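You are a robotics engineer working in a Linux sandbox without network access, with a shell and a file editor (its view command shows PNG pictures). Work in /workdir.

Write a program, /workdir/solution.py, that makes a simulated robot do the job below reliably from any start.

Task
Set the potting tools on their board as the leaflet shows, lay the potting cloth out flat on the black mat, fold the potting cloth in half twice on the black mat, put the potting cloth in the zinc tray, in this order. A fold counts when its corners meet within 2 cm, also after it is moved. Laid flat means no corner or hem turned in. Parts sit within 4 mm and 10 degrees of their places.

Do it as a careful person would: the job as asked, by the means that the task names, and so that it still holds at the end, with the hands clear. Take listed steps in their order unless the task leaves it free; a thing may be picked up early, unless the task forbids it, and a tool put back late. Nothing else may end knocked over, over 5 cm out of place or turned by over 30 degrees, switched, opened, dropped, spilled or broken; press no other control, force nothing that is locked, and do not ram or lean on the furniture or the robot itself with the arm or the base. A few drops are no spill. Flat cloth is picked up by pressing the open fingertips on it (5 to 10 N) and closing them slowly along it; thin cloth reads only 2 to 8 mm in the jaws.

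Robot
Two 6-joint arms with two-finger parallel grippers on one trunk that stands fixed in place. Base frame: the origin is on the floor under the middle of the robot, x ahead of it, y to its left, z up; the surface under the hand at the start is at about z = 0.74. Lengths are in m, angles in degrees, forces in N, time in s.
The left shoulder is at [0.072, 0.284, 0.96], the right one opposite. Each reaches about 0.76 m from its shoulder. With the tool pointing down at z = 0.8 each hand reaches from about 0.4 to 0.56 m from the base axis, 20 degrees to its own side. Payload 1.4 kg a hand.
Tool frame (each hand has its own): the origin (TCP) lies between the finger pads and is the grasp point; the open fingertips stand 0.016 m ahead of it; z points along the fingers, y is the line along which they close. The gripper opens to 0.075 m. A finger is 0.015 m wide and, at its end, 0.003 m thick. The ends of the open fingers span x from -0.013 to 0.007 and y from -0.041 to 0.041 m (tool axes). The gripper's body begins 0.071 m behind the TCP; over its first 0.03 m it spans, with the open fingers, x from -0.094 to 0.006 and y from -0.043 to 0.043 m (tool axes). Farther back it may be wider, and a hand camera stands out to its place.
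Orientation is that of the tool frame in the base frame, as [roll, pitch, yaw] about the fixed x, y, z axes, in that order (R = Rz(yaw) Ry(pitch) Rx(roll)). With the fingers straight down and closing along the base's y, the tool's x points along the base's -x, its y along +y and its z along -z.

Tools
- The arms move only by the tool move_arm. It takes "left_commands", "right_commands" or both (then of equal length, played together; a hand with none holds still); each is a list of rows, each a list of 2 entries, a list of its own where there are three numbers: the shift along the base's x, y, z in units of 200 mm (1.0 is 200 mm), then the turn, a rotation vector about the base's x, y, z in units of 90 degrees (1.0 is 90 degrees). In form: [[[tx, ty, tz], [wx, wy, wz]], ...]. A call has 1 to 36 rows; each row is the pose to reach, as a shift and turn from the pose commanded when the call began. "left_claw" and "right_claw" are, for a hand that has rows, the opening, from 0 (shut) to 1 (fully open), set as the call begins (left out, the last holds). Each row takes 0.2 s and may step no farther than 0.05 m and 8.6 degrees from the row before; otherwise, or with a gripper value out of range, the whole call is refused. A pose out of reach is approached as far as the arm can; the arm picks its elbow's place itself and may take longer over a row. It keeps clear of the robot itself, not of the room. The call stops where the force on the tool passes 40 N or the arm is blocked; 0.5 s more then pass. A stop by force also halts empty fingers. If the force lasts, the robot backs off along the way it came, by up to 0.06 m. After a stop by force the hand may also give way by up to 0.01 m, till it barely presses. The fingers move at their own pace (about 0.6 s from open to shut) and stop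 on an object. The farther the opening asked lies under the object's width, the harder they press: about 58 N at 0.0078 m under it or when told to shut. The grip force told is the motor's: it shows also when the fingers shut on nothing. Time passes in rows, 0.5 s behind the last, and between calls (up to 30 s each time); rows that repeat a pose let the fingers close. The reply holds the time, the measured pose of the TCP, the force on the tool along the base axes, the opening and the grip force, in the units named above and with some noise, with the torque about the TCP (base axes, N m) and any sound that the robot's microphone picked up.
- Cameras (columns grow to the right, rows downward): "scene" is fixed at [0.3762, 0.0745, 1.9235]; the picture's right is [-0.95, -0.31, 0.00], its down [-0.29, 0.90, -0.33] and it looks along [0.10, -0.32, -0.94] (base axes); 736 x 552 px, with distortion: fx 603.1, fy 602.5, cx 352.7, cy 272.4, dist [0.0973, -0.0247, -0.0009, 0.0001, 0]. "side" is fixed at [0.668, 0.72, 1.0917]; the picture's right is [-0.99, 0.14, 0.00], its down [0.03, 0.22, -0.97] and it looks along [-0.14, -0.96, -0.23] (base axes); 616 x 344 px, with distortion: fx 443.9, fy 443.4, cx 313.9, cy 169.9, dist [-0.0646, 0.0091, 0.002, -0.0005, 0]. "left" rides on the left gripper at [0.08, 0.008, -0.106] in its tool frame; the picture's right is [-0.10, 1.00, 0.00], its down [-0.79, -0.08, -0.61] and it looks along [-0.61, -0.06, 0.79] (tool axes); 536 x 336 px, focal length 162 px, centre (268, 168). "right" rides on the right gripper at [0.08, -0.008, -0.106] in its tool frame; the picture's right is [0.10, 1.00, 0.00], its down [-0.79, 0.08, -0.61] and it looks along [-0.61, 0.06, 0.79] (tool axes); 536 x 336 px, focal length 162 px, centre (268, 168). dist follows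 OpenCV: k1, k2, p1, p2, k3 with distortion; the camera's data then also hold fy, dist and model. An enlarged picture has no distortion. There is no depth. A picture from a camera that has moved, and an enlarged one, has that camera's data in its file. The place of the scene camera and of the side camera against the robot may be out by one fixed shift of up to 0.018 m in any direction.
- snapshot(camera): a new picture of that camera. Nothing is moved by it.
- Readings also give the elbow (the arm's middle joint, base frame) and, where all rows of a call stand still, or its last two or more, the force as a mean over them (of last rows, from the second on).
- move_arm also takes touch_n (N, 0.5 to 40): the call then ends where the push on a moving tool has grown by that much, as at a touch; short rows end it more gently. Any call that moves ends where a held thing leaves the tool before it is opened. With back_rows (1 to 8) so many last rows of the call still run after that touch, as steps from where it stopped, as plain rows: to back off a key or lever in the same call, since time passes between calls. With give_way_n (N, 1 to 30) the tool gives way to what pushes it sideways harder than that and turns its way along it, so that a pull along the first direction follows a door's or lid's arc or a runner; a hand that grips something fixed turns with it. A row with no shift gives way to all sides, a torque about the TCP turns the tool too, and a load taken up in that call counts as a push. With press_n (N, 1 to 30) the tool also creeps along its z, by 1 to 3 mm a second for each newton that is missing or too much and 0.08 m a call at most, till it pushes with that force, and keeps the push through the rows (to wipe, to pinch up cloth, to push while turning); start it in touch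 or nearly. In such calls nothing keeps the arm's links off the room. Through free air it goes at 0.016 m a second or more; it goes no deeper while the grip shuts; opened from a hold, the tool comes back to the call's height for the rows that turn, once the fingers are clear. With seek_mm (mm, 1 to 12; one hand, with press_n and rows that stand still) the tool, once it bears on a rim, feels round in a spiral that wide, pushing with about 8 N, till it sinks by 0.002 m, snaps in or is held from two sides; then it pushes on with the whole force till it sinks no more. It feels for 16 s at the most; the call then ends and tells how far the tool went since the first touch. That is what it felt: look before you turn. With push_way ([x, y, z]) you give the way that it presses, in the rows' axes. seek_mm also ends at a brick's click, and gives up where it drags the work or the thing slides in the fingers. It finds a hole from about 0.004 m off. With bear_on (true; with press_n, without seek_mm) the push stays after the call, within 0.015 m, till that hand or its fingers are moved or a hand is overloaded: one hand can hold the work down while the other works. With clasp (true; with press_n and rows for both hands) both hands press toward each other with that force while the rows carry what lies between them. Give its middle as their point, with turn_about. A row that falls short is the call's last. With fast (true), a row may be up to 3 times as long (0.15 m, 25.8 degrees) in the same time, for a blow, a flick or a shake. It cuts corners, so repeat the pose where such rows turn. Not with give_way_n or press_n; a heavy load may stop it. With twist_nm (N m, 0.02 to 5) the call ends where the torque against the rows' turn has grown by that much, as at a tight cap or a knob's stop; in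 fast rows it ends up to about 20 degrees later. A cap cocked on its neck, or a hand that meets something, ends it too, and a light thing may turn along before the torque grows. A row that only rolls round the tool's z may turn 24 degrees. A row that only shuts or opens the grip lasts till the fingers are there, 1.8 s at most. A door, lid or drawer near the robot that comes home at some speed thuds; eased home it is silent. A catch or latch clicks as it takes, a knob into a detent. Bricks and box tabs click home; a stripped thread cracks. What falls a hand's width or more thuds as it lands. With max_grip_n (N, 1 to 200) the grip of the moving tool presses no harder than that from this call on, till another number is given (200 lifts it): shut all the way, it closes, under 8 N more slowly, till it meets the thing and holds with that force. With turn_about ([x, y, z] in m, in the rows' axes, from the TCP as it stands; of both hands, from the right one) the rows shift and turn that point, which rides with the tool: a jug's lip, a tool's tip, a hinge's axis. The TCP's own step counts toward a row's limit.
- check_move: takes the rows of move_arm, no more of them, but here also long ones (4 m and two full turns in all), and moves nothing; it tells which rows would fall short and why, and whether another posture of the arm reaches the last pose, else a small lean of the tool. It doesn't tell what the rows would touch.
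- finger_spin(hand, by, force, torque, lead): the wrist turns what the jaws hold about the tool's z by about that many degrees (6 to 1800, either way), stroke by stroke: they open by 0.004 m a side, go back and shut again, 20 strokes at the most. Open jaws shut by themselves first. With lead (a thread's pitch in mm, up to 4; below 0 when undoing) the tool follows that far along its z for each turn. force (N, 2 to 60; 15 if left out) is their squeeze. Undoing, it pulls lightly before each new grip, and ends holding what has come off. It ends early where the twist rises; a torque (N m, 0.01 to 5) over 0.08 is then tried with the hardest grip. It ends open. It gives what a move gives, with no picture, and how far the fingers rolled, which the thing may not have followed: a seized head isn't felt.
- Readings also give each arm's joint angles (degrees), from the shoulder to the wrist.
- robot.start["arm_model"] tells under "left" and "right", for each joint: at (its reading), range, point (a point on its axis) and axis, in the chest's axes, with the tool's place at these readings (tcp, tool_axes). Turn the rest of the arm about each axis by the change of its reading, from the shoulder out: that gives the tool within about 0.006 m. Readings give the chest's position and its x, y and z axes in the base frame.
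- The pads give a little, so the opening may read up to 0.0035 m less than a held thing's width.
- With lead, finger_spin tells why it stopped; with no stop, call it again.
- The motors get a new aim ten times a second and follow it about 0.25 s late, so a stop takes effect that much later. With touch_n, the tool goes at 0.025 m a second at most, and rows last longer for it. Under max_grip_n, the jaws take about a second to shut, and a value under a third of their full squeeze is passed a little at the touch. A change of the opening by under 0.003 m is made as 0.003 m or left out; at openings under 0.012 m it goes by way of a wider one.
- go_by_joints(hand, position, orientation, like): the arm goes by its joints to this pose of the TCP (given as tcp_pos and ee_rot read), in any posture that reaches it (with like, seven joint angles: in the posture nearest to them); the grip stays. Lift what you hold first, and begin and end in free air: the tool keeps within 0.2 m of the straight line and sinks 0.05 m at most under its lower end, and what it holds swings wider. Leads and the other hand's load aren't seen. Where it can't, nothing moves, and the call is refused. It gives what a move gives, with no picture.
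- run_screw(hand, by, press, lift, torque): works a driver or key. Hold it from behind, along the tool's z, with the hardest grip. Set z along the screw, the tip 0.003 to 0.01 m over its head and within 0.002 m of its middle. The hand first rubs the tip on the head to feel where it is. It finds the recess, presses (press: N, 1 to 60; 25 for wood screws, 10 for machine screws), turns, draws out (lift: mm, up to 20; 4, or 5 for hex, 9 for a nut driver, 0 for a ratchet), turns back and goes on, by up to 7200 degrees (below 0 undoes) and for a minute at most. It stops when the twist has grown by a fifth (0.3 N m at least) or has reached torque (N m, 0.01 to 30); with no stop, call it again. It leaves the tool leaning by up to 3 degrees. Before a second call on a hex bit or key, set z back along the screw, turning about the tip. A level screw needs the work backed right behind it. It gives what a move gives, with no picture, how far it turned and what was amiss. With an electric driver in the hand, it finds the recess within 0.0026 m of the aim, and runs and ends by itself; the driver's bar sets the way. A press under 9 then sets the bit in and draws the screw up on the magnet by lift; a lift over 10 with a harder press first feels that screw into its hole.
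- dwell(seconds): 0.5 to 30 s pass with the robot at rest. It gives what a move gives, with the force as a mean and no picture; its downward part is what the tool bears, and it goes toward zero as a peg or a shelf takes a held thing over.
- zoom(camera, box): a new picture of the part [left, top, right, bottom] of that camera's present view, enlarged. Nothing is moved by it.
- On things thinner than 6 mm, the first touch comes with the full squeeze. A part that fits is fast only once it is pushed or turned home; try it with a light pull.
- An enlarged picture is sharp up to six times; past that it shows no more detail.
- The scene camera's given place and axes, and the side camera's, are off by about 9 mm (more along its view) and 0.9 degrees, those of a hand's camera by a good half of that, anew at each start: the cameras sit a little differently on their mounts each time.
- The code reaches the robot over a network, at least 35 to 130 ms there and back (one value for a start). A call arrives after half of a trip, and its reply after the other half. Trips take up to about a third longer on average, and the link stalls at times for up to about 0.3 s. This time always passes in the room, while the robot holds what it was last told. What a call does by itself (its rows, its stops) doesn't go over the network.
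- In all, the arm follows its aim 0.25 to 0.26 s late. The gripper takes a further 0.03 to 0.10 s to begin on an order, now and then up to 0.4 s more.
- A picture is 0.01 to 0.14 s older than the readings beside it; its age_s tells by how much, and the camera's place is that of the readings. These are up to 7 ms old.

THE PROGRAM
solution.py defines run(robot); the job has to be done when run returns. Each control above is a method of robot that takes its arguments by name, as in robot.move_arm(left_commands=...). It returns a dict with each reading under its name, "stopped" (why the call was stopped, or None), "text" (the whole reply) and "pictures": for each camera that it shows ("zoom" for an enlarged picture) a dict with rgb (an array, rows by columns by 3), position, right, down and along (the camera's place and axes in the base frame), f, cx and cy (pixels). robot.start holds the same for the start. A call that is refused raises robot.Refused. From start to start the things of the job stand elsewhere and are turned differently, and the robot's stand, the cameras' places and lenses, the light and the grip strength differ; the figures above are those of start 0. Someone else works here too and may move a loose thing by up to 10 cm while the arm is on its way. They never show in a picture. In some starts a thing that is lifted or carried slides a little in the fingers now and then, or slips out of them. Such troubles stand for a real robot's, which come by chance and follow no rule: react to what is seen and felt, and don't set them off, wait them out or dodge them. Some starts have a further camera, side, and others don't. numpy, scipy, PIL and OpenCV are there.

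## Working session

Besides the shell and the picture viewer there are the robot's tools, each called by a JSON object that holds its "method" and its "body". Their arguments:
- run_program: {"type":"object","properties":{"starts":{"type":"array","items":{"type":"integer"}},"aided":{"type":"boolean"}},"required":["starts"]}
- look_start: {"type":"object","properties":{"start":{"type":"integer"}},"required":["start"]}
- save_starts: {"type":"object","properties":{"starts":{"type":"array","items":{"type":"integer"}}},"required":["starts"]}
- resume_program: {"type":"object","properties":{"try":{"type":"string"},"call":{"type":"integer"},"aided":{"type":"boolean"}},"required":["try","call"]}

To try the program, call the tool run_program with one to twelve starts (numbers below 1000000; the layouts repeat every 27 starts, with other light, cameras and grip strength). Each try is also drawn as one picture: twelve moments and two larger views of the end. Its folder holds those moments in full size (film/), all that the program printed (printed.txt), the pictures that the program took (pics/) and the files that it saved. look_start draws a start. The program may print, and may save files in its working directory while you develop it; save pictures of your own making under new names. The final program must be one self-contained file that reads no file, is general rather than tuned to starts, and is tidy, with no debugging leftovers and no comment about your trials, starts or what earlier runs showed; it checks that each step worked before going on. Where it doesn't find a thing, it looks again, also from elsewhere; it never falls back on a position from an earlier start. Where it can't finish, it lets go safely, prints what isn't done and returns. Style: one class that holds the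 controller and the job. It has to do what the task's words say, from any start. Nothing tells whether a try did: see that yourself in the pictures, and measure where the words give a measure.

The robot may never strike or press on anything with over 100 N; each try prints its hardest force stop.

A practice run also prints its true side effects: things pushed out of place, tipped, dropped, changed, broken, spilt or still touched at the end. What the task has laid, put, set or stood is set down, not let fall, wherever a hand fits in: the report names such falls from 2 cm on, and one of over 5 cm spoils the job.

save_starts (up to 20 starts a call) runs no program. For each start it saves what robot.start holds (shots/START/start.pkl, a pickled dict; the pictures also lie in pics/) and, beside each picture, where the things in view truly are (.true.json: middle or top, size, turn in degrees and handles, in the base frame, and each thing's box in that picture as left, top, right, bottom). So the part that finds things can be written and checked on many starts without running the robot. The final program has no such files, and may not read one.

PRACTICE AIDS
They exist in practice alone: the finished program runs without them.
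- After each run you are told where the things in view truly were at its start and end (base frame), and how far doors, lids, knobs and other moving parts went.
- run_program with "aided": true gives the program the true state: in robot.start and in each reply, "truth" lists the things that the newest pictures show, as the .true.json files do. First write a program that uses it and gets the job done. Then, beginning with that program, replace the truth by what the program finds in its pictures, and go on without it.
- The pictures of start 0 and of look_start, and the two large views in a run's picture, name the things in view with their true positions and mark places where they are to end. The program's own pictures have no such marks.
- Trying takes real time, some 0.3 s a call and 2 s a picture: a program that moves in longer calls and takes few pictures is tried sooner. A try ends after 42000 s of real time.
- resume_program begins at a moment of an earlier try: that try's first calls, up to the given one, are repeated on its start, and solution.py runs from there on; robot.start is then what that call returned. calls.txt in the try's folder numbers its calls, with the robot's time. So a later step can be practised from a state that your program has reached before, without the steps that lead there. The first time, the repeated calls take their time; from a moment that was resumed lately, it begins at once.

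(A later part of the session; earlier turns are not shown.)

{"method": "run_program", "body": {"starts": [1,9,3,4,7,12,14,15], "aided": true}}

```text
start 1: the program ran to its end; ended at 897 s after 563 calls; force stops 0; side effects: none; picture: runs/033_start1/film.png
truly, at the start (base frame, m): tool board middle [0.442, 0.427, 0.751], turned -147.0 degrees; red mini spade middle [0.462, -0.362, 0.753], turned -13.0 degrees; yellow mini rake middle [0.497, -0.204, 0.754], turned -13.0 degrees; blue mini brush middle [0.448, -0.414, 0.753], turned -13.0 degrees; purple mini dibber middle [0.484, -0.256, 0.753], turned -13.0 degrees; white mini fork middle [0.474, -0.309, 0.753], turned -13.0 degrees; squeeze bottle middle [0.593, -0.374, 0.807], turned -103.0 degrees; air blower middle [0.576, -0.446, 0.8], turned -103.0 degrees; sealed powder tub middle [0.609, -0.302, 0.767], turned -103.0 degrees; twine spool middle [0.625, -0.23, 0.769], turned -103.0 degrees; potting cloth middle [0.44, 0.089, 0.764], its own corners [[0.339, 0.162, 0.743], [0.428, 0.092, 0.743], [0.546, 0.012, 0.743], [0.366, 0.131, 0.77]], 20% lying open; black mat top [0.436, 0.1, 0.742], turned -90.0 degrees; kit tray top [0.518, -0.319, 0.744], turned -103.0 degrees; zinc tray middle [0.518, -0.319, 0.748], turned -103.0 degrees
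truly, at the end (base frame, m): tool board middle [0.442, 0.427, 0.751], turned -147.0 degrees; red mini spade middle [0.365, 0.556, 0.763], turned -147.0 degrees; yellow mini rake middle [0.389, 0.522, 0.765], turned -147.0 degrees; blue mini brush middle [0.41, 0.489, 0.764], turned -147.0 degrees; purple mini dibber middle [0.432, 0.457, 0.764], turned -146.0 degrees; white mini fork middle [0.452, 0.422, 0.764], turned -147.0 degrees; squeeze bottle middle [0.55, 0.337, 0.813], turned -144.0 degrees; air blower middle [0.482, 0.291, 0.806], turned -147.0 degrees; sealed powder tub middle [0.515, 0.395, 0.773], turned -146.0 degrees; twine spool middle [0.444, 0.348, 0.775], turned -146.0 degrees; potting cloth middle [0.44, 0.089, 0.764], its own corners [[0.339, 0.162, 0.743], [0.428, 0.092, 0.743], [0.546, 0.012, 0.743], [0.366, 0.131, 0.77]], 20% lying open; kit tray top [0.518, -0.319, 0.744], turned -103.0 degrees

start 9: the program ran to its end; ended at 889 s after 679 calls; force stops 0; side effects: none; picture: runs/033_start9/film.png
truly, at the start (base frame, m): tool board middle [0.521, 0.43, 0.752], turned 169.0 degrees; red mini spade middle [0.52, -0.365, 0.753], turned 73.0 degrees; yellow mini rake middle [0.365, -0.318, 0.754], turned 73.0 degrees; blue mini brush middle [0.571, -0.383, 0.753], turned 73.0 degrees; purple mini dibber middle [0.416, -0.334, 0.753], turned 73.0 degrees; white mini fork middle [0.469, -0.349, 0.753], turned 73.0 degrees; squeeze bottle middle [0.543, -0.236, 0.807], turned -17.0 degrees; air blower middle [0.613, -0.258, 0.8], turned -17.0 degrees; sealed powder tub middle [0.472, -0.214, 0.767], turned -17.0 degrees; twine spool middle [0.401, -0.191, 0.769], turned -17.0 degrees; potting cloth middle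 [0.445, 0.136, 0.766], its own corners [[0.351, 0.218, 0.743], [0.434, 0.151, 0.743], [0.53, 0.026, 0.744], [0.39, 0.205, 0.759]], 19% lying open; black mat top [0.486, 0.15, 0.742], turned -90.0 degrees; kit tray top [0.482, -0.306, 0.744], turned -17.0 degrees; zinc tray middle [0.482, -0.306, 0.748], turned -17.0 degrees
truly, at the end (base frame, m): tool board middle [0.521, 0.43, 0.752], turned 169.0 degrees; red mini spade middle [0.556, 0.576, 0.763], turned 170.0 degrees; yellow mini rake middle [0.548, 0.535, 0.765], turned 169.0 degrees; blue mini brush middle [0.542, 0.497, 0.764], turned 169.0 degrees; purple mini dibber middle [0.533, 0.457, 0.764], turned 169.0 degrees; white mini fork middle [0.524, 0.418, 0.765], turned 169.0 degrees; squeeze bottle middle [0.537, 0.289, 0.814], turned 171.0 degrees; air blower middle [0.454, 0.306, 0.807], turned 170.0 degrees; sealed powder tub middle [0.549, 0.358, 0.774], turned 169.0 degrees; twine spool middle [0.467, 0.374, 0.775], turned 170.0 degrees; potting cloth middle [0.445, 0.136, 0.766], its own corners [[0.351, 0.218, 0.743], [0.434, 0.151, 0.743], [0.53, 0.026, 0.744], [0.39, 0.205, 0.759]], 19% lying open; black mat top [0.486, 0.15, 0.742], turned -90.0 degrees; kit tray top [0.482, -0.306, 0.744], turned -17.0 degrees

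start 3: the program ran to its end; ended at 975 s after 850 calls; force stops 0; side effects: none; picture: runs/033_start3/film.png
truly, at the start (base frame, m): tool board middle [0.325, 0.517, 0.751], turned 158.0 degrees; red mini spade middle [0.553, -0.136, 0.755], turned -165.0 degrees; yellow mini rake middle [0.597, -0.292, 0.755], turned -165.0 degrees; blue mini brush middle [0.54, -0.084, 0.755], turned -165.0 degrees; purple mini dibber middle [0.583, -0.24, 0.754], turned -165.0 degrees; white mini fork middle [0.567, -0.189, 0.754], turned -165.0 degrees; squeeze bottle middle [0.431, -0.188, 0.808], turned 105.0 degrees; air blower middle [0.412, -0.116, 0.802], turned 105.0 degrees; sealed powder tub middle [0.451, -0.259, 0.768], turned 105.0 degrees; twine spool middle [0.471, -0.331, 0.769], turned 105.0 degrees; potting cloth middle [0.403, 0.189, 0.764], its own corners [[0.318, 0.282, 0.751], [0.393, 0.177, 0.743], [0.482, 0.076, 0.743], [0.383, 0.258, 0.777]], 20% lying open; black mat top [0.386, 0.15, 0.742], turned -90.0 degrees; kit tray top [0.523, -0.2, 0.745], turned 105.0 degrees; zinc tray middle [0.523, -0.2, 0.749], turned 105.0 degrees
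truly, at the end (base frame, m): tool board middle [0.325, 0.517, 0.751], turned 158.0 degrees; red mini spade middle [0.385, 0.654, 0.763], turned 157.0 degrees; yellow mini rake middle [0.371, 0.619, 0.768], turned 156.0 degrees; blue mini brush middle [0.36, 0.581, 0.764], turned 158.0 degrees; purple mini dibber middle [0.343, 0.54, 0.764], turned 158.0 degrees; white mini fork middle [0.567, -0.189, 0.754], turned -165.0 degrees; squeeze bottle middle [0.315, 0.375, 0.813], turned 135.0 degrees; air blower middle [0.237, 0.407, 0.806], turned 138.0 degrees; sealed powder tub middle [0.34, 0.439, 0.773], turned 138.0 degrees; twine spool middle [0.263, 0.472, 0.774], turned 137.0 degrees; potting cloth middle [0.403, 0.189, 0.764], its own corners [[0.318, 0.282, 0.751], [0.393, 0.177, 0.743], [0.482, 0.076, 0.743], [0.383, 0.258, 0.777]], 20% lying open; kit tray top [0.523, -0.2, 0.745], turned 105.0 degrees

start 4: the program ran to its end; ended at 719 s after 507 calls; force stops 0; side effects: none; picture: runs/033_start4/film.png
truly, at the start (base frame, m): tool board middle [0.463, 0.447, 0.751], turned 4.0 degrees; red mini spade middle [0.459, -0.204, 0.754], turned -76.0 degrees; yellow mini rake middle [0.616, -0.163, 0.756], turned -76.0 degrees; blue mini brush middle [0.406, -0.216, 0.754], turned -76.0 degrees; purple mini dibber middle [0.563, -0.176, 0.755], turned -76.0 degrees; white mini fork middle [0.512, -0.191, 0.755], turned -76.0 degrees; squeeze bottle middle [0.508, -0.327, 0.808], turned -166.0 degrees; air blower middle [0.437, -0.345, 0.8], turned -166.0 degrees; sealed powder tub middle [0.58, -0.308, 0.768], turned -166.0 degrees; twine spool middle [0.651, -0.289, 0.77], turned -166.0 degrees; potting cloth middle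 [0.575, 0.129, 0.765], its own corners [[0.484, 0.213, 0.751], [0.563, 0.134, 0.743], [0.667, 0.026, 0.743], [0.54, 0.199, 0.773]], 20% lying open; black mat top [0.536, 0.1, 0.742], turned -90.0 degrees; kit tray top [0.523, -0.235, 0.745], turned -166.0 degrees; zinc tray middle [0.523, -0.235, 0.749], turned -166.0 degrees
truly, at the end (base frame, m): tool board middle [0.463, 0.447, 0.751], turned 4.0 degrees; red mini spade middle [0.467, 0.298, 0.765], turned 4.0 degrees; yellow mini rake middle [0.463, 0.337, 0.766], turned 4.0 degrees; blue mini brush middle [0.459, 0.376, 0.765], turned 4.0 degrees; purple mini dibber middle [0.457, 0.416, 0.764], turned 4.0 degrees; white mini fork middle [0.512, -0.191, 0.755], turned -76.0 degrees; squeeze bottle middle [0.41, 0.581, 0.811], turned 1.0 degrees; air blower middle [0.494, 0.585, 0.804], turned 4.0 degrees; sealed powder tub middle [0.416, 0.509, 0.772], turned 3.0 degrees; twine spool middle [0.501, 0.515, 0.774], turned 2.0 degrees; potting cloth middle [0.575, 0.129, 0.765], its own corners [[0.484, 0.213, 0.751], [0.563, 0.134, 0.743], [0.667, 0.026, 0.743], [0.54, 0.199, 0.773]], 20% lying open; black mat top [0.536, 0.1, 0.742], turned -90.0 degrees; kit tray top [0.523, -0.235, 0.745], turned -166.0 degrees

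start 7: the program ran to its end; ended at 736 s after 483 calls; force stops 0; side effects: none; picture: runs/033_start7/film.png
truly, at the start (base frame, m): tool board middle [0.513, 0.44, 0.751], turned 73.0 degrees; red mini spade middle [0.514, -0.367, 0.753], turned 74.0 degrees; yellow mini rake middle [0.357, -0.325, 0.754], turned 74.0 degrees; blue mini brush middle [0.565, -0.384, 0.753], turned 74.0 degrees; purple mini dibber middle [0.409, -0.34, 0.753], turned 74.0 degrees; white mini fork middle [0.462, -0.352, 0.753], turned 74.0 degrees; squeeze bottle middle [0.532, -0.237, 0.807], turned -16.0 degrees; air blower middle [0.604, -0.257, 0.8], turned -16.0 degrees; sealed powder tub middle [0.461, -0.217, 0.767], turned -16.0 degrees; twine spool middle [0.39, -0.197, 0.769], turned -16.0 degrees; potting cloth middle [0.507, 0.081, 0.77], its own corners [[0.405, 0.145, 0.771], [0.497, 0.084, 0.743], [0.609, 0.014, 0.743], [0.423, 0.128, 0.775]], 18% lying open; black mat top [0.486, 0.15, 0.742], turned -90.0 degrees; kit tray top [0.474, -0.309, 0.744], turned -16.0 degrees; zinc tray middle [0.474, -0.309, 0.748], turned -16.0 degrees
truly, at the end (base frame, m): tool board middle [0.513, 0.44, 0.751], turned 73.0 degrees; red mini spade middle [0.653, 0.392, 0.765], turned 73.0 degrees; yellow mini rake middle [0.615, 0.403, 0.766], turned 73.0 degrees; blue mini brush middle [0.578, 0.413, 0.765], turned 74.0 degrees; purple mini dibber middle [0.538, 0.426, 0.764], turned 73.0 degrees; white mini fork middle [0.503, 0.437, 0.764], turned 73.0 degrees; squeeze bottle middle [0.369, 0.441, 0.812], turned 73.0 degrees; air blower middle [0.394, 0.519, 0.805], turned 75.0 degrees; sealed powder tub middle [0.437, 0.417, 0.773],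 turned 73.0 degrees; twine spool middle [0.461, 0.499, 0.774], turned 76.0 degrees; potting cloth middle [0.507, 0.081, 0.77], its own corners [[0.405, 0.145, 0.771], [0.497, 0.084, 0.743], [0.609, 0.014, 0.743], [0.423, 0.128, 0.775]], 18% lying open; black mat top [0.486, 0.15, 0.742], turned -90.0 degrees; kit tray top [0.474, -0.309, 0.744], turned -16.0 degrees

start 12: the program ran to its end; ended at 881 s after 560 calls; force stops 0; side effects: none; picture: runs/033_start12/film.png
truly, at the start (base frame, m): tool board middle [0.394, 0.416, 0.751], turned 128.0 degrees; red mini spade middle [0.436, -0.219, 0.754], turned -123.0 degrees; yellow mini rake middle [0.574, -0.305, 0.755], turned -123.0 degrees; blue mini brush middle [0.392, -0.188, 0.755], turned -123.0 degrees; purple mini dibber middle [0.528, -0.276, 0.754], turned -123.0 degrees; white mini fork middle [0.482, -0.249, 0.754], turned -123.0 degrees; squeeze bottle middle [0.381, -0.339, 0.808], turned 147.0 degrees; air blower middle [0.318, -0.299, 0.801], turned 147.0 degrees; sealed powder tub middle [0.443, -0.378, 0.768], turned 147.0 degrees; twine spool middle [0.505, -0.418, 0.769], turned 147.0 degrees; potting cloth middle [0.521, 0.046, 0.768], its own corners [[0.431, 0.112, 0.759], [0.511, 0.044, 0.743], [0.631, -0.031, 0.746], [0.46, 0.081, 0.789]], 18% lying open; black mat top [0.436, 0.1, 0.742], turned -90.0 degrees; kit tray top [0.457, -0.287, 0.745], turned 147.0 degrees; zinc tray middle [0.457, -0.287, 0.749], turned 147.0 degrees
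truly, at the end (base frame, m): tool board middle [0.394, 0.416, 0.751], turned 128.0 degrees; red mini spade middle [0.514, 0.505, 0.764], turned 127.0 degrees; yellow mini rake middle [0.484, 0.477, 0.765], turned 129.0 degrees; blue mini brush middle [0.453, 0.451, 0.764], turned 128.0 degrees; purple mini dibber middle [0.42, 0.429, 0.764], turned 130.0 degrees; white mini fork middle [0.473, -0.23, 0.754], turned -123.0 degrees; squeeze bottle middle [0.312, 0.299, 0.813], turned 129.0 degrees; air blower middle [0.263, 0.365, 0.806], turned 127.0 degrees; sealed powder tub middle [0.368, 0.341, 0.773], turned 132.0 degrees; twine spool middle [0.316, 0.406, 0.774], turned 130.0 degrees; potting cloth middle [0.521, 0.046, 0.768], its own corners [[0.431, 0.112, 0.759], [0.511, 0.044, 0.743], [0.631, -0.031, 0.746], [0.46, 0.081, 0.789]], 18% lying open; black mat top [0.436, 0.1, 0.742], turned -90.0 degrees; kit tray top [0.447, -0.266, 0.745], turned 146.0 degrees

start 14: the program ran to its end; ended at 655 s after 427 calls; force stops 0; side effects: none; picture: runs/033_start14/film.png
truly, at the start (base frame, m): tool board middle [0.468, 0.238, 0.751], turned -7.0 degrees; red mini spade middle [0.476, -0.426, 0.753], turned -112.0 degrees; yellow mini rake middle [0.627, -0.484, 0.754], turned -112.0 degrees; blue mini brush middle [0.426, -0.404, 0.753], turned -112.0 degrees; purple mini dibber middle [0.577, -0.464, 0.753], turned -112.0 degrees; white mini fork middle [0.526, -0.446, 0.753], turned -112.0 degrees; squeeze bottle middle [0.443, -0.553, 0.807], turned 158.0 degrees; air blower middle [0.375, -0.526, 0.8], turned 158.0 degrees; sealed powder tub middle [0.512, -0.581, 0.767], turned 158.0 degrees; twine spool middle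 [0.581, -0.608, 0.769], turned 158.0 degrees; potting cloth middle [0.546, -0.122, 0.766], its own corners [[0.459, -0.045, 0.765], [0.528, -0.105, 0.743], [0.641, -0.213, 0.743], [0.498, -0.048, 0.78]], 19% lying open; black mat top [0.486, -0.05, 0.742], turned -90.0 degrees; kit tray top [0.509, -0.488, 0.744], turned 158.0 degrees; zinc tray middle [0.509, -0.488, 0.748], turned 158.0 degrees
truly, at the end (base frame, m): tool board middle [0.468, 0.238, 0.751], turned -7.0 degrees; red mini spade middle [0.445, 0.089, 0.766], turned -9.0 degrees; yellow mini rake middle [0.449, 0.132, 0.767], turned -7.0 degrees; blue mini brush middle [0.451, 0.171, 0.765], turned -7.0 degrees; purple mini dibber middle [0.457, 0.209, 0.765], turned -7.0 degrees; white mini fork middle [0.526, -0.446, 0.753], turned -112.0 degrees; squeeze bottle middle [0.443, 0.377, 0.811], turned -7.0 degrees; air blower middle [0.525, 0.367, 0.804], turned -6.0 degrees; sealed powder tub middle [0.433, 0.309, 0.772], turned -2.0 degrees; twine spool middle [0.516, 0.298, 0.774], turned -7.0 degrees; potting cloth middle [0.546, -0.122, 0.766], its own corners [[0.459, -0.045, 0.765], [0.528, -0.105, 0.743], [0.641, -0.213, 0.743], [0.498, -0.048, 0.78]], 19% lying open; black mat top [0.486, -0.05, 0.742], turned -90.0 degrees; kit tray top [0.509, -0.488, 0.744], turned 158.0 degrees

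start 15: the program ran to its end; ended at 794 s after 568 calls; force stops 0; side effects: none; picture: runs/033_start15/film.png
truly, at the start (base frame, m): tool board middle [0.48, 0.474, 0.751], turned -18.0 degrees; red mini spade middle [0.518, -0.341, 0.754], turned 47.0 degrees; yellow mini rake middle [0.399, -0.231, 0.756], turned 47.0 degrees; blue mini brush middle [0.556, -0.38, 0.754], turned 47.0 degrees; purple mini dibber middle [0.438, -0.268, 0.754], turned 47.0 degrees; white mini fork middle [0.479, -0.304, 0.754], turned 47.0 degrees; squeeze bottle middle [0.595, -0.235, 0.808], turned -43.0 degrees; air blower middle [0.649, -0.285, 0.801], turned -43.0 degrees; sealed powder tub middle [0.541, -0.184, 0.769], turned -43.0 degrees; twine spool middle [0.487, -0.133, 0.771], turned -43.0 degrees; potting cloth middle [0.537, 0.123, 0.771], its own corners [[0.449, 0.182, 0.758], [0.531, 0.113, 0.743], [0.652, 0.045, 0.743], [0.47, 0.192, 0.779]], 17% lying open; black mat top [0.486, 0.15, 0.742], turned -90.0 degrees; kit tray top [0.51, -0.271, 0.745], turned -43.0 degrees; zinc tray middle [0.51, -0.271, 0.749], turned -43.0 degrees
truly, at the end (base frame, m): tool board middle [0.48, 0.473, 0.751], turned -18.0 degrees; red mini spade middle [0.43, 0.333, 0.765], turned -16.0 degrees; yellow mini rake middle [0.441, 0.372, 0.766], turned -18.0 degrees; blue mini brush middle [0.451, 0.411, 0.765], turned -18.0 degrees; purple mini dibber middle [0.465, 0.449, 0.764], turned -17.0 degrees; white mini fork middle [0.478, 0.485, 0.764], turned -18.0 degrees; squeeze bottle middle [0.481, 0.617, 0.811], turned -14.0 degrees; air blower middle [0.561, 0.591, 0.805], turned -17.0 degrees; sealed powder tub middle [0.46, 0.551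, 0.772], turned -13.0 degrees; twine spool middle [0.539, 0.525, 0.774], turned -17.0 degrees; potting cloth middle [0.537, 0.123, 0.771], its own corners [[0.449, 0.182, 0.758], [0.531, 0.113, 0.743], [0.652, 0.045, 0.743], [0.47, 0.192, 0.779]], 17% lying open; black mat top [0.486, 0.15, 0.742], turned -90.0 degrees; kit tray top [0.51, -0.271, 0.745], turned -43.0 degrees
```

```bash
cd /workdir; for d in runs/033_*; do echo $d; grep -c MOVE $d/dev.txt; grep "=====" $d/dev.txt | grep -v True | cut -c1-120; grep -E "LOST|real|calib" $d/dev.txt; done; grep END runs/033_start3/dev.txt
```

```text
runs/033_start1
18
calib 3.4 tips 0.24
real {'go_by_joints': 1, 'move_arm': 676, 'snapshot': 49, 'dwell': 4, 'zoom': 52} cpu 45
runs/033_start12
24
===== white fork False TRUE [-509.2  298.8   -9.8] 106 tilt 0 t 586
calib 2.4 tips 0.1
real {'go_by_joints': 1, 'move_arm': 624, 'snapshot': 44, 'dwell': 3, 'zoom': 66} cpu 55
runs/033_start14
25
===== white fork False TRUE [ 189.7 -650.   -10.8] -105 tilt 0 t 409
calib 2.5 tips 0.14
real {'go_by_joints': 1, 'move_arm': 458, 'snapshot': 49, 'dwell': 4, 'zoom': 59} cpu 41
runs/033_start15
18
calib 2.8 tips 0.24
real {'go_by_joints': 1, 'move_arm': 591, 'snapshot': 46, 'dwell': 3, 'zoom': 82} cpu 41
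runs/033_start3
28
===== white fork False TRUE [-476.   532.5   -9.8] 37 tilt 0 t 446
calib 2.2 tips 0.16
real {'go_by_joints': 1, 'move_arm': 644, 'snapshot': 59, 'dwell': 3, 'zoom': 279} cpu 102
runs/033_start4
25
===== white fork False TRUE [  38.5 -617.4   -9.8] -80 tilt 0 t 421
calib 3.1 tips 0.14
real {'go_by_joints': 1, 'move_arm': 493, 'snapshot': 46, 'dwell': 4, 'zoom': 108} cpu 47
runs/033_start7
19
calib 2.8 tips 0.2
   LOST 0.0
real {'go_by_joints': 1, 'move_arm': 539, 'snapshot': 38, 'dwell': 3, 'zoom': 50} cpu 35
runs/033_start9
18
calib 3.1 tips 0.25
real {'go_by_joints': 1, 'move_arm': 681, 'snapshot': 47, 'dwell': 6, 'zoom': 109} cpu 46
END air blower TRUE [-0.6 -1.   1.2] -20 tilt 0
END squeeze bottle TRUE [-0.9 -0.6  1.2] -23 tilt 0
END twine spool TRUE [-0.4 -1.1  0.2] -21 tilt 0
END powder tub TRUE [-0.1  0.7  0.7] -20 tilt 0
END white fork TRUE [-476.   532.5   -9.8] 37 tilt 0
END purple dibber TRUE [-0.1  0.9  0.2] -0 tilt 0
END blue brush TRUE [ 0.  -3.5  0.2] -0 tilt 0
END yellow rake TRUE [ 3.1 -1.7 -5.8] -2 tilt 35
END red spade TRUE [ 2.2  0.1 -0.8] -1 tilt 0
```

```bash
cd /workdir && for n in 4 14 12; do echo "--- $n"; awk '/===== powder/{f=1} /===== white/{f=0} f' runs/033_start$n/dev.txt | grep -vE "board share|tray score" | grep -E "fork|look|grip|stop|MOVE" | cut -c1-130 | head -12; done; echo --- 3; grep -E "seek (sq|air|white)" runs/033_start3/dev.txt | head -12; grep -E "MOVE|sits" runs/033_start3/dev.txt | cut -c1-140| head -40
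```

```text
--- 4
   seek white fork 0.60 0.65 err [ 209 -123   -1] -179 tilt 0
MOVE white fork None t 421
   seek white fork 0.57 0.59 err [ 209 -123   -1] -179 tilt 0
   seek white fork 0.59 0.64 err [ 209 -122   -1] -179 tilt 0
MOVE white fork None t 421
   seek white fork 0.56 0.58 err [ 209 -121   -1] -179 tilt 0
   seek white fork 0.58 0.63 err [ 209 -123   -1] -179 tilt 0
   seek white fork 0.40 0.32 err [153  54   0] 1 tilt 0
   seek white fork 0.18 0.18 err [ 190 -489   -4] 165 tilt 0
   seek white fork 0.03 0.02 err [ 189 -486   -4] -15 tilt 0
   seek white fork 0.40 0.33 err [150  67   0] 1 tilt 0
   seek white fork 0.49 0.43 err [ 57 278  -4] 120 tilt 0
--- 14
   seek white fork 0.63 0.68 err [  80 -216    0] -180 tilt 0
MOVE white fork None t 409
   seek white fork 0.61 0.65 err [  81 -215    0] -180 tilt 0
MOVE white fork None t 409
   seek white fork 0.61 0.65 err [  81 -215    0] -180 tilt 0
MOVE white fork None t 409
   seek white fork 0.60 0.63 err [  80 -216    0] -180 tilt 0
MOVE white fork None t 409
   seek white fork 0.58 0.60 err [  81 -215    0] -180 tilt 0
MOVE white fork None t 409
   seek white fork 0.59 0.62 err [  80 -215    0] -180 tilt 0
MOVE white fork None t 409
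--- 12
   seek white fork 0.62 0.65 err [  25 -230   -1] -180 tilt 0
MOVE white fork right relay cost 8.3 lean -8 h 0.828 to [0.28 0.01] t 377
   look right 0.51 0.46 [-0.1 -1.5 -0.7] err [  25 -231   -1] 179 tilt 0
   seek white fork 0.64 0.68 err [  24 -230   -1] -180 tilt 0
MOVE white fork right relay cost 8.3 lean -8 h 0.828 to [0.28 0.01] t 394
   look right 0.55 0.52 [-0.3 -1.5 -1.1] err [  24 -232   -2] 179 tilt 0
   seek white fork 0.65 0.73 err [  25 -229   -1] -180 tilt 0
MOVE white fork right relay cost 7.0 lean -0 h 0.827 to [0.28 0.01] t 411
   look right 0.41 0.32 [ 0.4  0.  -0.5] err [  25 -229   -1] 180 tilt 0
   grip right 0.0036 [[0.3, -0.1, -0.4], [-0.1, 0.0, 0.0]]
   seek white fork 0.63 0.68 err [  24 -230   -1] 180 tilt 0
MOVE white fork right relay cost 8.3 lean -8 h 0.828 to [0.28 0.01] t 437
--- 3
   seek squeeze bottle 0.72 0.78 err [ 0 -2  0] 21 tilt 0
   seek air blower 0.87 0.90 err [ 0 -3 -2] 21 tilt 0
   seek white fork 0.54 0.49 err [-1 -2 -1] -0 tilt 0
   seek white fork 0.50 0.54 err [ 82 -96  -1] -92 tilt 0
   seek white fork 0.42 0.45 err [-132 -192   -1] 178 tilt 0
   seek white fork 0.38 0.29 err [-148  249   -4] -59 tilt 0
   seek white fork 0.35 0.36 err [-139 -194   -1] 178 tilt 0
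   seek white fork 0.47 0.39 err [-258  406   -4] 75 tilt 0
   seek white fork 0.46 0.48 err [-131 -192   -1] 179 tilt 0
   seek white fork 0.46 0.43 err [ 39 768  -4] 74 tilt 0
   seek white fork 0.14 0.16 err [-238  544   16] -127 tilt 0
   seek white fork 0.50 0.51 err [186 941  -4] -177 tilt 0
MOVE air blower left seat cost 1.8 lean -14 h 0.827 to [0.24 0.41] t 84
   sits 0.98 0.99 [[0.9, 1.8, 2.2], [0.1, -0.0, -0.0]] TRUE [1.4 1.9 1.2] -22 tilt 0
MOVE squeeze bottle left seat cost 2.0 lean 42 h 0.839 to [0.31 0.37] t 126
   sits 0.62 0.58 [[1.7, 0.2, 1.2], [-0.0, 0.0, -0.0]] TRUE [-0.4  0.7  1.2] -22 tilt 0
MOVE twine spool right relay cost 3.6 lean -0 h 0.816 to [ 0.27 -0.12] t 170
MOVE twine spool left seat cost 0.9 lean -0 h 0.843 to [0.26 0.47] t 199
   sits 0.81 0.86 [[0.3, 0.1, -0.0], [-0.2, 0.1, 0.0]] TRUE [0.2 0.3 0.2] -20 tilt 0
MOVE powder tub right relay cost 3.0 lean -0 h 0.816 to [ 0.27 -0.15] t 239
MOVE powder tub left seat cost 1.0 lean -14 h 0.844 to [0.34 0.44] t 270
   sits 0.95 0.90 [[1.0, 1.3, -0.0], [-0.2, -0.4, 0.0]] TRUE [0.8 1.1 0.7] -20 tilt 0
MOVE white fork right relay cost 7.5 lean -0 h 0.800 to [ 0.27 -0.12] t 312
MOVE white fork right relay cost 7.5 lean -0 h 0.800 to [ 0.27 -0.12] t 327
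MOVE white fork right relay cost 8.6 lean -0 h 0.800 to [ 0.27 -0.12] t 343
MOVE white fork right relay cost 7.2 lean -0 h 0.800 to [ 0.27 -0.12] t 359
MOVE white fork right relay cost 8.6 lean -0 h 0.800 to [ 0.27 -0.12] t 374
MOVE white fork right relay cost 7.2 lean -0 h 0.800 to [ 0.27 -0.12] t 389
MOVE white fork right relay cost 7.4 lean 8 h 0.801 to [ 0.27 -0.18] t 404
MOVE white fork right relay cost 8.6 lean -0 h 0.800 to [ 0.27 -0.12] t 419
MOVE white fork right relay cost 8.6 lean -0 h 0.800 to [ 0.27 -0.12] t 434
MOVE purple dibber right relay cost 4.2 lean 16 h 0.801 to [ 0.3  -0.18] t 450
MOVE purple dibber left seat cost 1.4 lean 16 h 0.855 to [0.37 0.53] t 486
   sits 0.93 0.86 [[-0.3, 0.9, 0.2], [-0.3, -0.6, -0.6]] TRUE [-0.1  0.9  0.2] -0 tilt 0
MOVE blue brush left seat cost 5.1 lean 32 h 0.828 to [0.39 0.57] t 526
MOVE blue brush left seat cost 5.1 lean 32 h 0.828 to [0.39 0.57] t 548
MOVE blue brush left seat cost 5.1 lean 32 h 0.828 to [0.39 0.57] t 570
MOVE blue brush left seat cost 5.1 lean 32 h 0.828 to [0.39 0.57] t 593
MOVE blue brush left seat cost 5.1 lean 32 h 0.828 to [0.39 0.57] t 615
MOVE blue brush left seat cost 5.1 lean 32 h 0.828 to [0.39 0.57] t 637
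   sits 0.68 0.65 [[1.1, -3.0, 0.7], [-0.2, 0.1, -0.1]] TRUE [ 0.  -3.5 -0.8] -0 tilt 3
MOVE yellow rake right relay cost 5.7 lean 16 h 0.801 to [ 0.3  -0.18] t 682
MOVE yellow rake right relay cost 5.5 lean 16 h 0.801 to [ 0.3  -0.18] t 709
MOVE yellow rake left seat cost 2.6 lean 16 h 0.855 to [0.4 0.6] t 740
   sits 0.82 0.65 [[1.2, -1.1, 0.1], [0.1, -0.2, -1.7]] TRUE [ 2.7 -0.7 -5.8] -2 tilt 37
MOVE red spade right relay cost 5.3 lean 16 h 0.801 to [ 0.33 -0.03] t 893
MOVE red spade left seat cost 2.5 lean 8 h 0.828 to [0.42 0.64] t 924
   sits 0.92 0.77 [[1.1, 0.2, -0.1], [-0.3, -0.1, -1.0]] TRUE [ 2.2  0.1 -0.8] -1 tilt 0
```

```bash
cd /workdir && python st.py 033 seek look sits above down; grep -B8 -A14 LOST runs/033_start7/dev.txt | cut -c1-150
```

```text
above   184 min [ -4.3  -8.2 -13.6] med [ 0.05  0.   -0.15] max [5.4 4.3 9.9]
down  relay 61 min [-3.7 -8.  -3.4] med [-0.3 -0.1  0.8] max [2.2 3.4 4.3]
down blower seat 9 min [-1.6 -2.5 -1.7] med [ 0.2 -1.   1.7] max [5.5 1.7 5.6]
down bottle seat 10 min [-2.4 -1.7 -2. ] med [-0.6   0.35  0.55] max [ 6.5  3.  10.5]
down spool seat 9 min [-1.7 -1.7 -1.5] med [-0.5 -0.3 -0.6] max [ 1.6  1.3 10.3]
down tool seat 87 min [-4.8 -2.5 -2.1] med [0.2 0.5 4. ] max [4.5 2.9 6.7]
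down tub seat 8 min [-2.3 -1.1 -0.7] med [-0.8  -0.15 -0.2 ] max [0.6 1.4 0.3]
look blower  15 min [0.76 0.62] med [0.88 0.8 ] max [1.07 1.  ]
look bottle  15 min [0.65 0.51] med [0.78 0.74] max [0.87 0.84]
look brush  24 min [0.27 0.23] med [0.64 0.61] max [0.95 0.94]
look dibber  18 min [0.66 0.62] med [0.79 0.79] max [0.9  0.93]
look fork  36 min [0.16 0.1 ] med [0.32 0.29] max [0.95 0.9 ]
look rake  14 min [0.77 0.64] med [0.85 0.81] max [1.02 0.96]
look spade  15 min [0.76 0.7 ] med [0.85 0.81] max [0.97 0.94]
look spool  16 min [0.59 0.48] med [0.97 0.87] max [1.02 0.95]
look tub  22 min [0.05 0.04] med [0.87 0.84] max [0.95 0.95]
seek blower false 1 min [0.73 0.71] med [0.73 0.71] max [0.73 0.71]
seek blower true 7 min [0.63 0.67] med [0.75 0.82] max [0.92 0.92]
seek bottle false 2 min [0.74 0.76] med [0.75 0.77] max [0.76 0.78]
seek bottle true 16 min [0.54 0.56] med [0.69 0.76] max [0.84 0.91]
seek brush false 15 min [0.69 0.78] med [0.71 0.8 ] max [0.74 0.85]
seek brush true 109 min [0.52 0.44] med [0.62 0.66] max [0.76 0.88]
seek dibber false 14 min [0.73 0.74] med [0.74 0.76] max [0.75 0.78]
seek dibber true 76 min [0.53 0.42] med [0.7  0.74] max [0.84 0.92]
seek fork false 398 min [0.03 0.02] med [0.49 0.47] max [0.66 0.73]
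seek fork true 27 min [0.51 0.43] med [0.6  0.54] max [0.8  0.81]
seek rake false 16 min [0.73 0.68] med [0.83 0.78] max [0.84 0.8 ]
seek rake true 88 min [0.62 0.47] med [0.78 0.74] max [0.85 0.89]
seek spade false 17 min [0.82 0.8 ] med [0.83 0.8 ] max [0.84 0.82]
seek spade true 97 min [0.65 0.65] med [0.8 0.8] max [0.89 0.89]
seek spool false 3 min [0.87 0.77] med [0.89 0.81] max [0.91 0.83]
seek spool true 21 min [0.68 0.72] med [0.88 0.84] max [0.99 0.97]
seek tub false 4 min [0.71 0.59] med [0.75 0.66] max [0.77 0.69]
seek tub true 30 min [0.73 0.63] med [0.83 0.78] max [1.03 0.99]
sits blower  8 min [ 0.79  0.68 -0.9  -1.6   1.2   0.   -0.4  -0.  ] med [ 0.9   0.85  0.4  -0.05  1.65  0.1   0.05  0.  ] max [ 0.98  0.99  1.9   1.8   2.2   0.3   0.4  -0.  ]
sits bottle  8 min [ 0.62  0.58 -0.4  -0.7   0.9  -0.5  -0.4  -0.  ] med [0.8  0.66 1.   0.25 1.3  0.   0.7  0.  ] max [ 0.84  0.68  2.    1.    1.6   0.7   1.1  -0.  ]
sits brush  8 min [ 0.68  0.65 -0.7  -3.   -0.3  -0.2  -0.   -0.6 ] med [0.77 0.73 0.7  0.1  0.35 0.05 0.15 0.  ] max [0.87 0.87 2.2  1.   0.7  0.6  0.5  0.9 ]
sits dibber  7 min [ 0.84  0.7  -0.9  -2.1  -0.5  -0.3  -0.6  -0.6 ] med [ 0.91  0.78  0.8  -0.4   0.2   0.    0.2   0.  ] max [0.95 0.9  2.3  0.9  0.6  0.4  0.4  1.3 ]
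sits fork  4 min [ 0.79  0.76 -0.3  -2.7  -0.2  -0.3  -0.2  -0.5 ] med [ 0.9   0.79  0.15 -0.3   0.25 -0.1   0.05 -0.35] max [ 0.94  0.88  0.6   1.6   0.4   0.1   0.5  -0.  ]
sits rake  8 min [ 0.79  0.54 -1.7  -1.1  -0.7  -0.4  -0.8  -1.7 ] med [ 0.94  0.79 -0.05  0.7   0.    0.    0.   -0.1 ] max [1.01 0.95 2.4  2.   0.3  0.2  0.6  0.3 ]
sits spade  8 min [ 0.81  0.56 -2.1  -1.3  -1.4  -0.4  -0.6  -2.  ] med [ 0.94  0.85  0.1  -0.55 -0.25  0.    0.15 -0.2 ] max [1.02 0.96 2.1  0.3  0.3  0.5  0.7  1.1 ]
sits spool  8 min [ 0.68  0.66 -0.7  -1.3  -0.3  -0.7  -0.   -0.  ] med [ 0.79  0.78  0.1   0.2   0.   -0.25  0.2   0.  ] max [ 0.94  0.91  2.    1.4   0.6   0.8   0.6  -0.  ]
sits tub  8 min [ 0.56  0.48 -0.7  -2.7  -1.8  -0.8  -0.4  -0.  ] med [ 0.84  0.71  0.2   0.55  0.   -0.1   0.1   0.  ] max [ 1.    0.94  2.1   1.4   1.    0.2   0.7  -0.  ]
===== yellow rake True TRUE [1.9 0.6 0.2] 0 tilt 1 t 661
   board share 0.97 [ 0.1 -0.1]
   tray score 1.97 [0. 0.]
   seek red spade 0.88 0.87 err [3 4 0] 1 tilt 0
MOVE red spade right relay cost 6.2 lean -0 h 0.800 to [0.36 0.01] t 667
   look right 0.80 0.81 [-5.2 -2.4 -0.9] err [-2  1  0] 1 tilt 0
   grip right 0.0172 [[1.2, -0.0, -1.7], [0.1, 0.0, 0.0]]
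   [stop] 447 stopped in row 17 (right hand): the held thing left the tool; the comm
   LOST 0.0
   board share 0.97 [0.1 0.1]
   tray score 1.97 [0. 0.]
   seek red spade 0.83 0.81 err [-3  6 -1] 1 tilt 0
MOVE red spade left seat cost 4.2 lean -8 h 0.882 to [0.63 0.37] t 695
   look left 0.97 0.94 [-0.4 -2.3 -0.1] err [-3  4 -1] 2 tilt 0
   grip left 0.0177 [[0.3, 0.1, -2.2], [-0.6, 0.0, 0.1]]
   in hand 0.87 0.80 [[0.6, -0.1, 0.8], [-0.0, 2.1, 0.1]] err [-5  4 -3] 0 tilt 1
   seat 0.78 169 [-0.1  0.2 -0.3  4.1 -0.9 -1. ] sd [0.4 0.4 0.8]
   above [[-1.8, -1.8, -7.1], [0.2, -0.3, -0.7]]
   down [[-2.0, 0.5, 2.2], [0.2, -0.5, -0.5]] [1.9, -0.1, 5.8]
   seat 0.74 205 [ 0.1  0.1 -1.2  7.5 -6.9  1.4] sd [0.4 0.4 0.8]
   sits 1.02 0.96 [[-0.1, 0.3, -0.7], [0.0, -0.4, 0.1]] TRUE [1.5 1.1 0.2] 0 tilt 1
===== red spade True TRUE [1.5 1.1 0.2] 0 tilt 1 t 728
CHECKPOINT  call 482 clock 735.9
```

```bash
cd /workdir && awk '/MOVE blue/{f=1} /MOVE red/{f=0} f' runs/033_start3/dev.txt | grep -vE "board share|tray score|seek" | cut -c1-140 | sed -n '1,6p;18,75p'
```

```text
MOVE blue brush left seat cost 5.1 lean 32 h 0.828 to [0.39 0.57] t 526
   look left 0.27 0.23 [-0.6 -0.3  0.1] err [ 0 -2 -1] 0 tilt 0
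   look left 0.32 0.30 [-0.5 -0.8  0.1] err [ 0 -3 -1] -0 tilt 0
MOVE blue brush left seat cost 5.1 lean 32 h 0.828 to [0.39 0.57] t 548
   look left 0.32 0.31 [ 0.  -0.6 -0.2] err [ 1 -3 -2] -0 tilt 0
   look left 0.38 0.50 [-0.7  1.4 -0.3] err [ 0 -1 -2] 0 tilt 0
   grip left 0.0179 [[0.4, -1.3, -0.7], [0.3, 0.2, 0.3]]
   in hand 0.35 0.39 [[2.4, -0.1, -5.5], [0.0, -1.2, -0.1]] err [3 2 3] 0 tilt 20
   seat 1.00 217 [-0.  -0.   0.1 -0.4  3.9  0.8] sd [0.5 0.3 0.3]
   above [[0.5, 0.1, 1.2], [0.2, -0.1, 0.0]]
   down [[1.3, 0.6, 6.2], [-0.0, -0.9, -0.2]] [-1.6, 0.2, 5.9]
   in hand 0.33 0.36 [[2.1, -0.2, -4.9], [0.0, -1.8, -0.1]] err [4 1 3] -0 tilt 19
   seat 0.99 218 [ 0.1 -0.2 -0.4  0.3  3.5  1.1] sd [0.5 0.3 0.3]
   above [[-0.5, -0.2, 0.5], [-0.0, 0.1, 0.2]]
   down [[0.1, 1.2, 3.2], [0.2, -0.1, 0.1]] [-3.0, 0.0, 6.3]
   seat 0.94 266 [ 0.1  0.   0.2 -1.   4.9  1.1] sd [0.3 0.4 0.3]
   sits 0.68 0.65 [[1.1, -3.0, 0.7], [-0.2, 0.1, -0.1]] TRUE [ 0.  -3.5 -0.8] -0 tilt 3
===== blue brush True TRUE [ 0.  -3.5 -0.8] -0 tilt 3 t 678
MOVE yellow rake right relay cost 5.7 lean 16 h 0.801 to [ 0.3  -0.18] t 682
   look right 0.79 0.80 [-4.  -4.7 -2.9] err [-5 -7 -2] 1 tilt 0
   [stop] 614 stopped in row 2 (right hand): the held thing left the tool; the comma
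   grip right 0.0 [[-0.4, -0.9, -1.1], [0.3, -0.2, -0.0]]
MOVE yellow rake right relay cost 5.5 lean 16 h 0.801 to [ 0.3  -0.18] t 709
   look right 0.73 0.69 [ 2.8 -7.1 -1.3] err [ 2 -8  5] -1 tilt 45
   grip right 0.0173 [[0.3, -1.7, 0.7], [0.2, -0.0, 0.1]]
   in hand 0.87 0.77 [[3.8, -0.2, -0.5], [0.0, 1.6, 0.1]] err [-2  0  9] -0 tilt 43
   above [[0.2, -0.3, 0.3], [-0.1, -0.1, -0.1]]
   down [[-1.4, -0.2, 0.0], [-0.3, 0.2, 0.3]] [-0.4, -0.4, 7.4]
MOVE yellow rake left seat cost 2.6 lean 16 h 0.855 to [0.4 0.6] t 740
   look left 0.91 0.86 [ 0.5  0.1 -0.9] err [-1  1  8] -0 tilt 45
   grip left 0.0173 [[11.8, 1.3, 3.4], [-0.1, 1.2, 0.5]]
   in hand 0.86 0.75 [[1.0, -0.4, -0.3], [0.0, 0.0, -0.2]] err [-1  4 12] 1 tilt 44
   seat 0.82 169 [-0.3  0.2  0.2 -2.6  3.7  0. ] sd [0.5 0.4 0.4]
   above [[-0.4, 2.8, 0.2], [-0.3, -0.1, 0.0]]
   down [[-0.4, 2.8, 6.7], [-0.6, 0.1, 0.0]] [-2.6, -2.2, 10.4]
   in hand 0.85 0.75 [[1.0, -0.2, -1.1], [0.0, 1.0, -0.2]] err [1 3 9] -0 tilt 42
   seat 0.90 213 [-0.1  0.1  0.  -0.1  3.1  1.3] sd [0.2 0.3 0.4]
   above [[-0.3, -0.1, 0.2], [-0.6, -0.3, -0.2]]
   down [[-2.3, -0.3, 4.8], [-1.1, 0.2, 0.0]] [-2.8, -1.9, 10.9]
   in hand 0.88 0.82 [[0.7, 0.3, -1.0], [-0.0, 0.9, -0.1]] err [1 4 9] -1 tilt 44
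   seat 0.76 184 [ 0.  -0.  -0.2 -0.6  4.7  1.1] sd [0.4 0.4 0.4]
   above [[1.4, 3.9, 4.2], [0.1, -0.5, -0.5]]
   down [[-1.5, 1.8, 4.3], [-0.9, 0.4, -0.6]] [-1.7, -1.2, 12.2]
   in hand 0.88 0.78 [[0.1, -0.2, -0.4], [0.0, 0.4, -0.0]] err [2 2 9] -1 tilt 44
   seat 0.83 197 [-0.   0.1 -0.4  2.7  8.2  1. ] sd [0.3 0.4 0.4]
   above [[-4.3, -3.1, -6.8], [-1.0, 0.9, -0.1]]
   down [[-4.8, -1.7, 4.5], [-1.0, 0.9, 0.0]] [-3.4, -4.2, 8.9]
   in hand 0.88 0.83 [[0.2, -0.1, -0.0], [0.0, -0.0, 0.0]] err [2 3 9] -0 tilt 45
   seat 0.75 185 [ 0.  -0.  -0.3  2.5  9.5  1.1] sd [0.4 0.4 0.4]
   above [[-1.0, -0.8, -0.1], [-0.1, 0.1, -0.4]]
   down [[0.0, 0.1, 4.3], [-0.1, 0.0, -0.5]] [-3.8, -3.4, 8.0]
   in hand 0.88 0.81 [[-0.2, -0.3, 0.1], [0.0, 0.7, 0.0]] err [2 3 9] -1 tilt 45
   seat 0.78 195 [ 0.1  0.1 -0.4  2.7  9.6  1.2] sd [0.3 0.4 0.4]
   above [[-0.5, 0.6, 0.3], [-0.2, -0.0, -0.3]]
   down [[-1.4, 1.9, 4.5], [-0.2, 0.0, -0.4]] [-3.3, -2.3, 8.4]
   in hand 0.87 0.79 [[-0.0, 0.4, -0.4], [-0.0, 0.5, 0.0]] err [2 2 9] -1 tilt 45
   seat 0.84 206 [-0.   0.  -0.3  0.4  3.2  1.1] sd [0.3 0.4 0.4]
   above [[-2.0, 0.2, -3.7], [-0.2, 0.1, -0.2]]
   down [[-1.5, 0.6, 4.8], [-0.3, 0.2, -0.2]] [-1.4, -0.8, 7.5]
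   in hand 0.83 0.72 [[0.3, 0.2, -0.3], [0.0, 0.1, 0.0]] err [2 3 9] -1 tilt 45
   seat 0.82 199 [ 0.1  0.1 -0.3  0.1  4.7  1. ] sd [0.3 0.4 0.4]
   above [[0.2, 0.4, -1.3], [-0.2, 0.1, -0.4]]
   down [[0.6, 1.2, 4.7], [-0.2, -0.0, -0.6]] [-2.7, -0.8, 6.1]
   in hand 0.85 0.77 [[-0.4, -0.4, 0.5], [0.0, 0.4, 0.0]] err [ 1  5 10] 0 tilt 46
```

```bash
cd /workdir && for n in 1 9 15 12; do echo "-- $n"; awk '/===== powder/{f=1} f' runs/033_start$n/dev.txt | grep -E "MOVE.*seat|down|=====" | awk '/MOVE/{s=1;printf "\n%s %s lean %s:",$3,$4,$9} /=====/{s=0;printf " => %s %s %s %s %s %s",$6,$7,$8,$9,$10,$11} /down/&&s{gsub(/[\[\],]/,"");printf " (%s %s %s|%s)",$2,$3,$4,$10}'; echo; done
```

```text
-- 1
 => [-0.8 0.6 0.7] 1 tilt 0
fork left lean 16: (0.9 -0.2 1.5|5.6) => [ 0.3 -1.4 0.2] -0 tilt
dibber left lean 8: (1.0 0.8 4.2|5.0) (2.4 0.1 3.2|9.2) => [ 0.1 -2.2 0.2] 1 tilt
brush left lean 8: (1.6 1.8 3.4|2.8) => [ 1.6 -0.4 0.2] -0 tilt
rake left lean -0: (1.0 -0.6 4.0|3.9) (1.7 0.8 4.0|4.8) (1.3 -0.0 4.5|4.4) (0.8 1.1 4.5|6.3) (1.8 0.6 4.6|5.4) (0.7 0.7 4.2|4.7) (0.7 0.6 4.5|4.3) (0.6 -0.0 4.2|3.7) (2.7 0.7 3.9|6.1) (0.8 -0.1 4.4|4.8) (0.8 1.6 4.9|5.6) (0.4 1.0 4.9|6.4) => [ 0.2 0.5 -0.8] -0 tilt
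spade left lean 8: (-0.1 0.6 3.8|7.6) (1.1 1.0 3.1|5.2) => [ 0.8 -1.1 -0.8] -0 tilt
-- 9
 => [ 1.8 -0.7 1.7] -0 tilt
fork left lean 16: (0.3 1.2 4.4|5.9) (-0.7 0.9 4.2|7.6) (1.4 1.5 3.5|6.4) (0.1 -0.9 2.0|5.2) => [0.8 0.2 0.2] -0 tilt 2
dibber left lean 16: (-0.3 1.0 3.9|4.9) (-2.7 -2.5 3.6|4.3) (-0.7 1.9 4.9|6.6) (0.7 -1.2 4.2|5.2) (0.0 0.7 4.5|4.9) (0.0 0.6 4.1|3.5) (-0.4 1.3 5.4|6.0) (1.8 0.5 4.5|8.0) (0.7 0.7 4.1|8.6) (0.1 -1.6 6.2|7.6) (1.3 0.3 4.8|5.8) (2.1 0.5 4.2|9.0) => [ 1.4 0.2 -3.8] -0 tilt
brush left lean 16: (-1.3 1.3 0.9|5.1) => [ 0.7 -0.8 0.2] -0 tilt
rake left lean 24: (1.3 -0.7 1.9|4.0) => [ 1. 0.8 -0.8] -0 tilt
spade left lean 32: (0.2 0.8 0.1|2.8) => [ 0. -1.6 -0.8] 1 tilt
-- 15
 => [ 0.2 1.1 -0.3] 5 tilt
fork left lean -0: (-0.3 0.7 2.8|5.2) => [ 0.4 -0.2 0.2] -0 tilt
dibber left lean -0: (0.8 1.0 1.3|5.9) => [1.2 1. 0.2] 1 tilt 0
brush left lean -0: (0.0 0.4 -1.0|3.4) => [0.1 1.1 1.2] -0 tilt 0
rake left lean -0: (-0.1 0.8 3.4|6.4) => [1.6 0.9 1.2] -0 tilt 0
spade left lean -0: (0.1 0.6 3.5|7.4) (1.0 -0.3 4.2|7.3) (0.9 -0.2 3.8|6.9) (0.4 -0.0 5.1|8.4) (0.6 -0.3 4.3|7.9) (-0.1 0.2 3.7|7.0) (-0.1 -0.1 4.9|7.3) (0.4 0.7 4.4|9.0) (1.2 -0.1 3.6|7.6) (0.2 -0.5 5.0|8.8) (0.0 -0.1 3.9|7.6) (1.1 0.4 4.1|9.3) => [ 2.2 -0.8 1.2] 2 tilt
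-- 12
 => [-0.1 0.7 0.7] 4 tilt 0 => [-509.2 298.8 -9.8] 106 tilt 0
dibber left lean -0: (0.2 0.2 1.5|5.7) => [ 2.3 -0.6 0.2] 2 tilt
brush left lean -0: (-1.2 -0.1 2.5|6.0) => [-0.2 1. 0.2] 0 tilt 0
rake left lean -8: (0.9 -0.8 2.9|4.6) => [ 0.2 -0. -0.8] 1 tilt
spade left lean -0: (-2.1 -1.1 1.0|4.9) => [ 2.8 0.2 -0.8] -1 tilt
```

```bash
cd /workdir && cat > t31.py <<'E'
__name__='x';exec(open('/workdir/pv.py').read())
ims=[]
for r,n in(('3',2),('12',1),('1',1),('9',1),('15',1),('7',1)):
    k=0
    for f in sorted(glob.glob('runs/033_start%s/p_*look.pkl'%r)):
        d=pickle.load(open(f,'rb'))
        if d['item']=='white fork' and k<n: ims.append(show(f));k+=1
for f in sorted(glob.glob('runs/033_start3/p_*look.pkl')):
    if pickle.load(open(f,'rb'))['item']=='blue brush': ims.append(show(f));break
tile(ims,4,330,290)
E
python t31.py; python - <<'E'
import re,glob,numpy as np
Z=[]
for f in sorted(glob.glob('/workdir/runs/033_*/dev.txt')):
    it=None;first=False
    for l in open(f):
        m=re.match(r'MOVE (\w+ \w+) (\w+) (\w+) cost \S+ lean (\S+)',l)
        if m: it=m[1].split()[1];first=True;lean=m[4]
        if 'in hand' in l and first:
            n=[float(x) for x in re.findall(r'-?\d+\.?\d*',l)];first=False
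            Z.append((it in('blower','bottle','spool','tub'),n[0],n[2],n[4],n[6],n[-1]))
Z=np.array(Z,float);np.set_printoptions(precision=1,suppress=True)
for u in(0,1): print(u,np.percentile(Z[Z[:,0]==u][:,1:]*[100,1,1,1,1],[0,5,50,95,100],axis=0).T)
E
```

```text
0 [[35.  55.  79.  93.  96. ]
 [-4.1 -2.1  0.2  3.1  3.9]
 [-5.5 -3.  -0.1  2.1  4.1]
 [-1.9 -1.2  1.5  3.1  3.6]
 [ 0.   0.   1.  17.3 44. ]]
1 [[ 34.   50.2  78.5  95.  101. ]
 [ -4.6  -3.6  -1.    1.2   2.8]
 [ -4.   -2.1   0.5   3.1   4.3]
 [ -3.3  -2.4  -0.3   1.4   1.6]
 [  0.    0.    1.    2.    6. ]]
```

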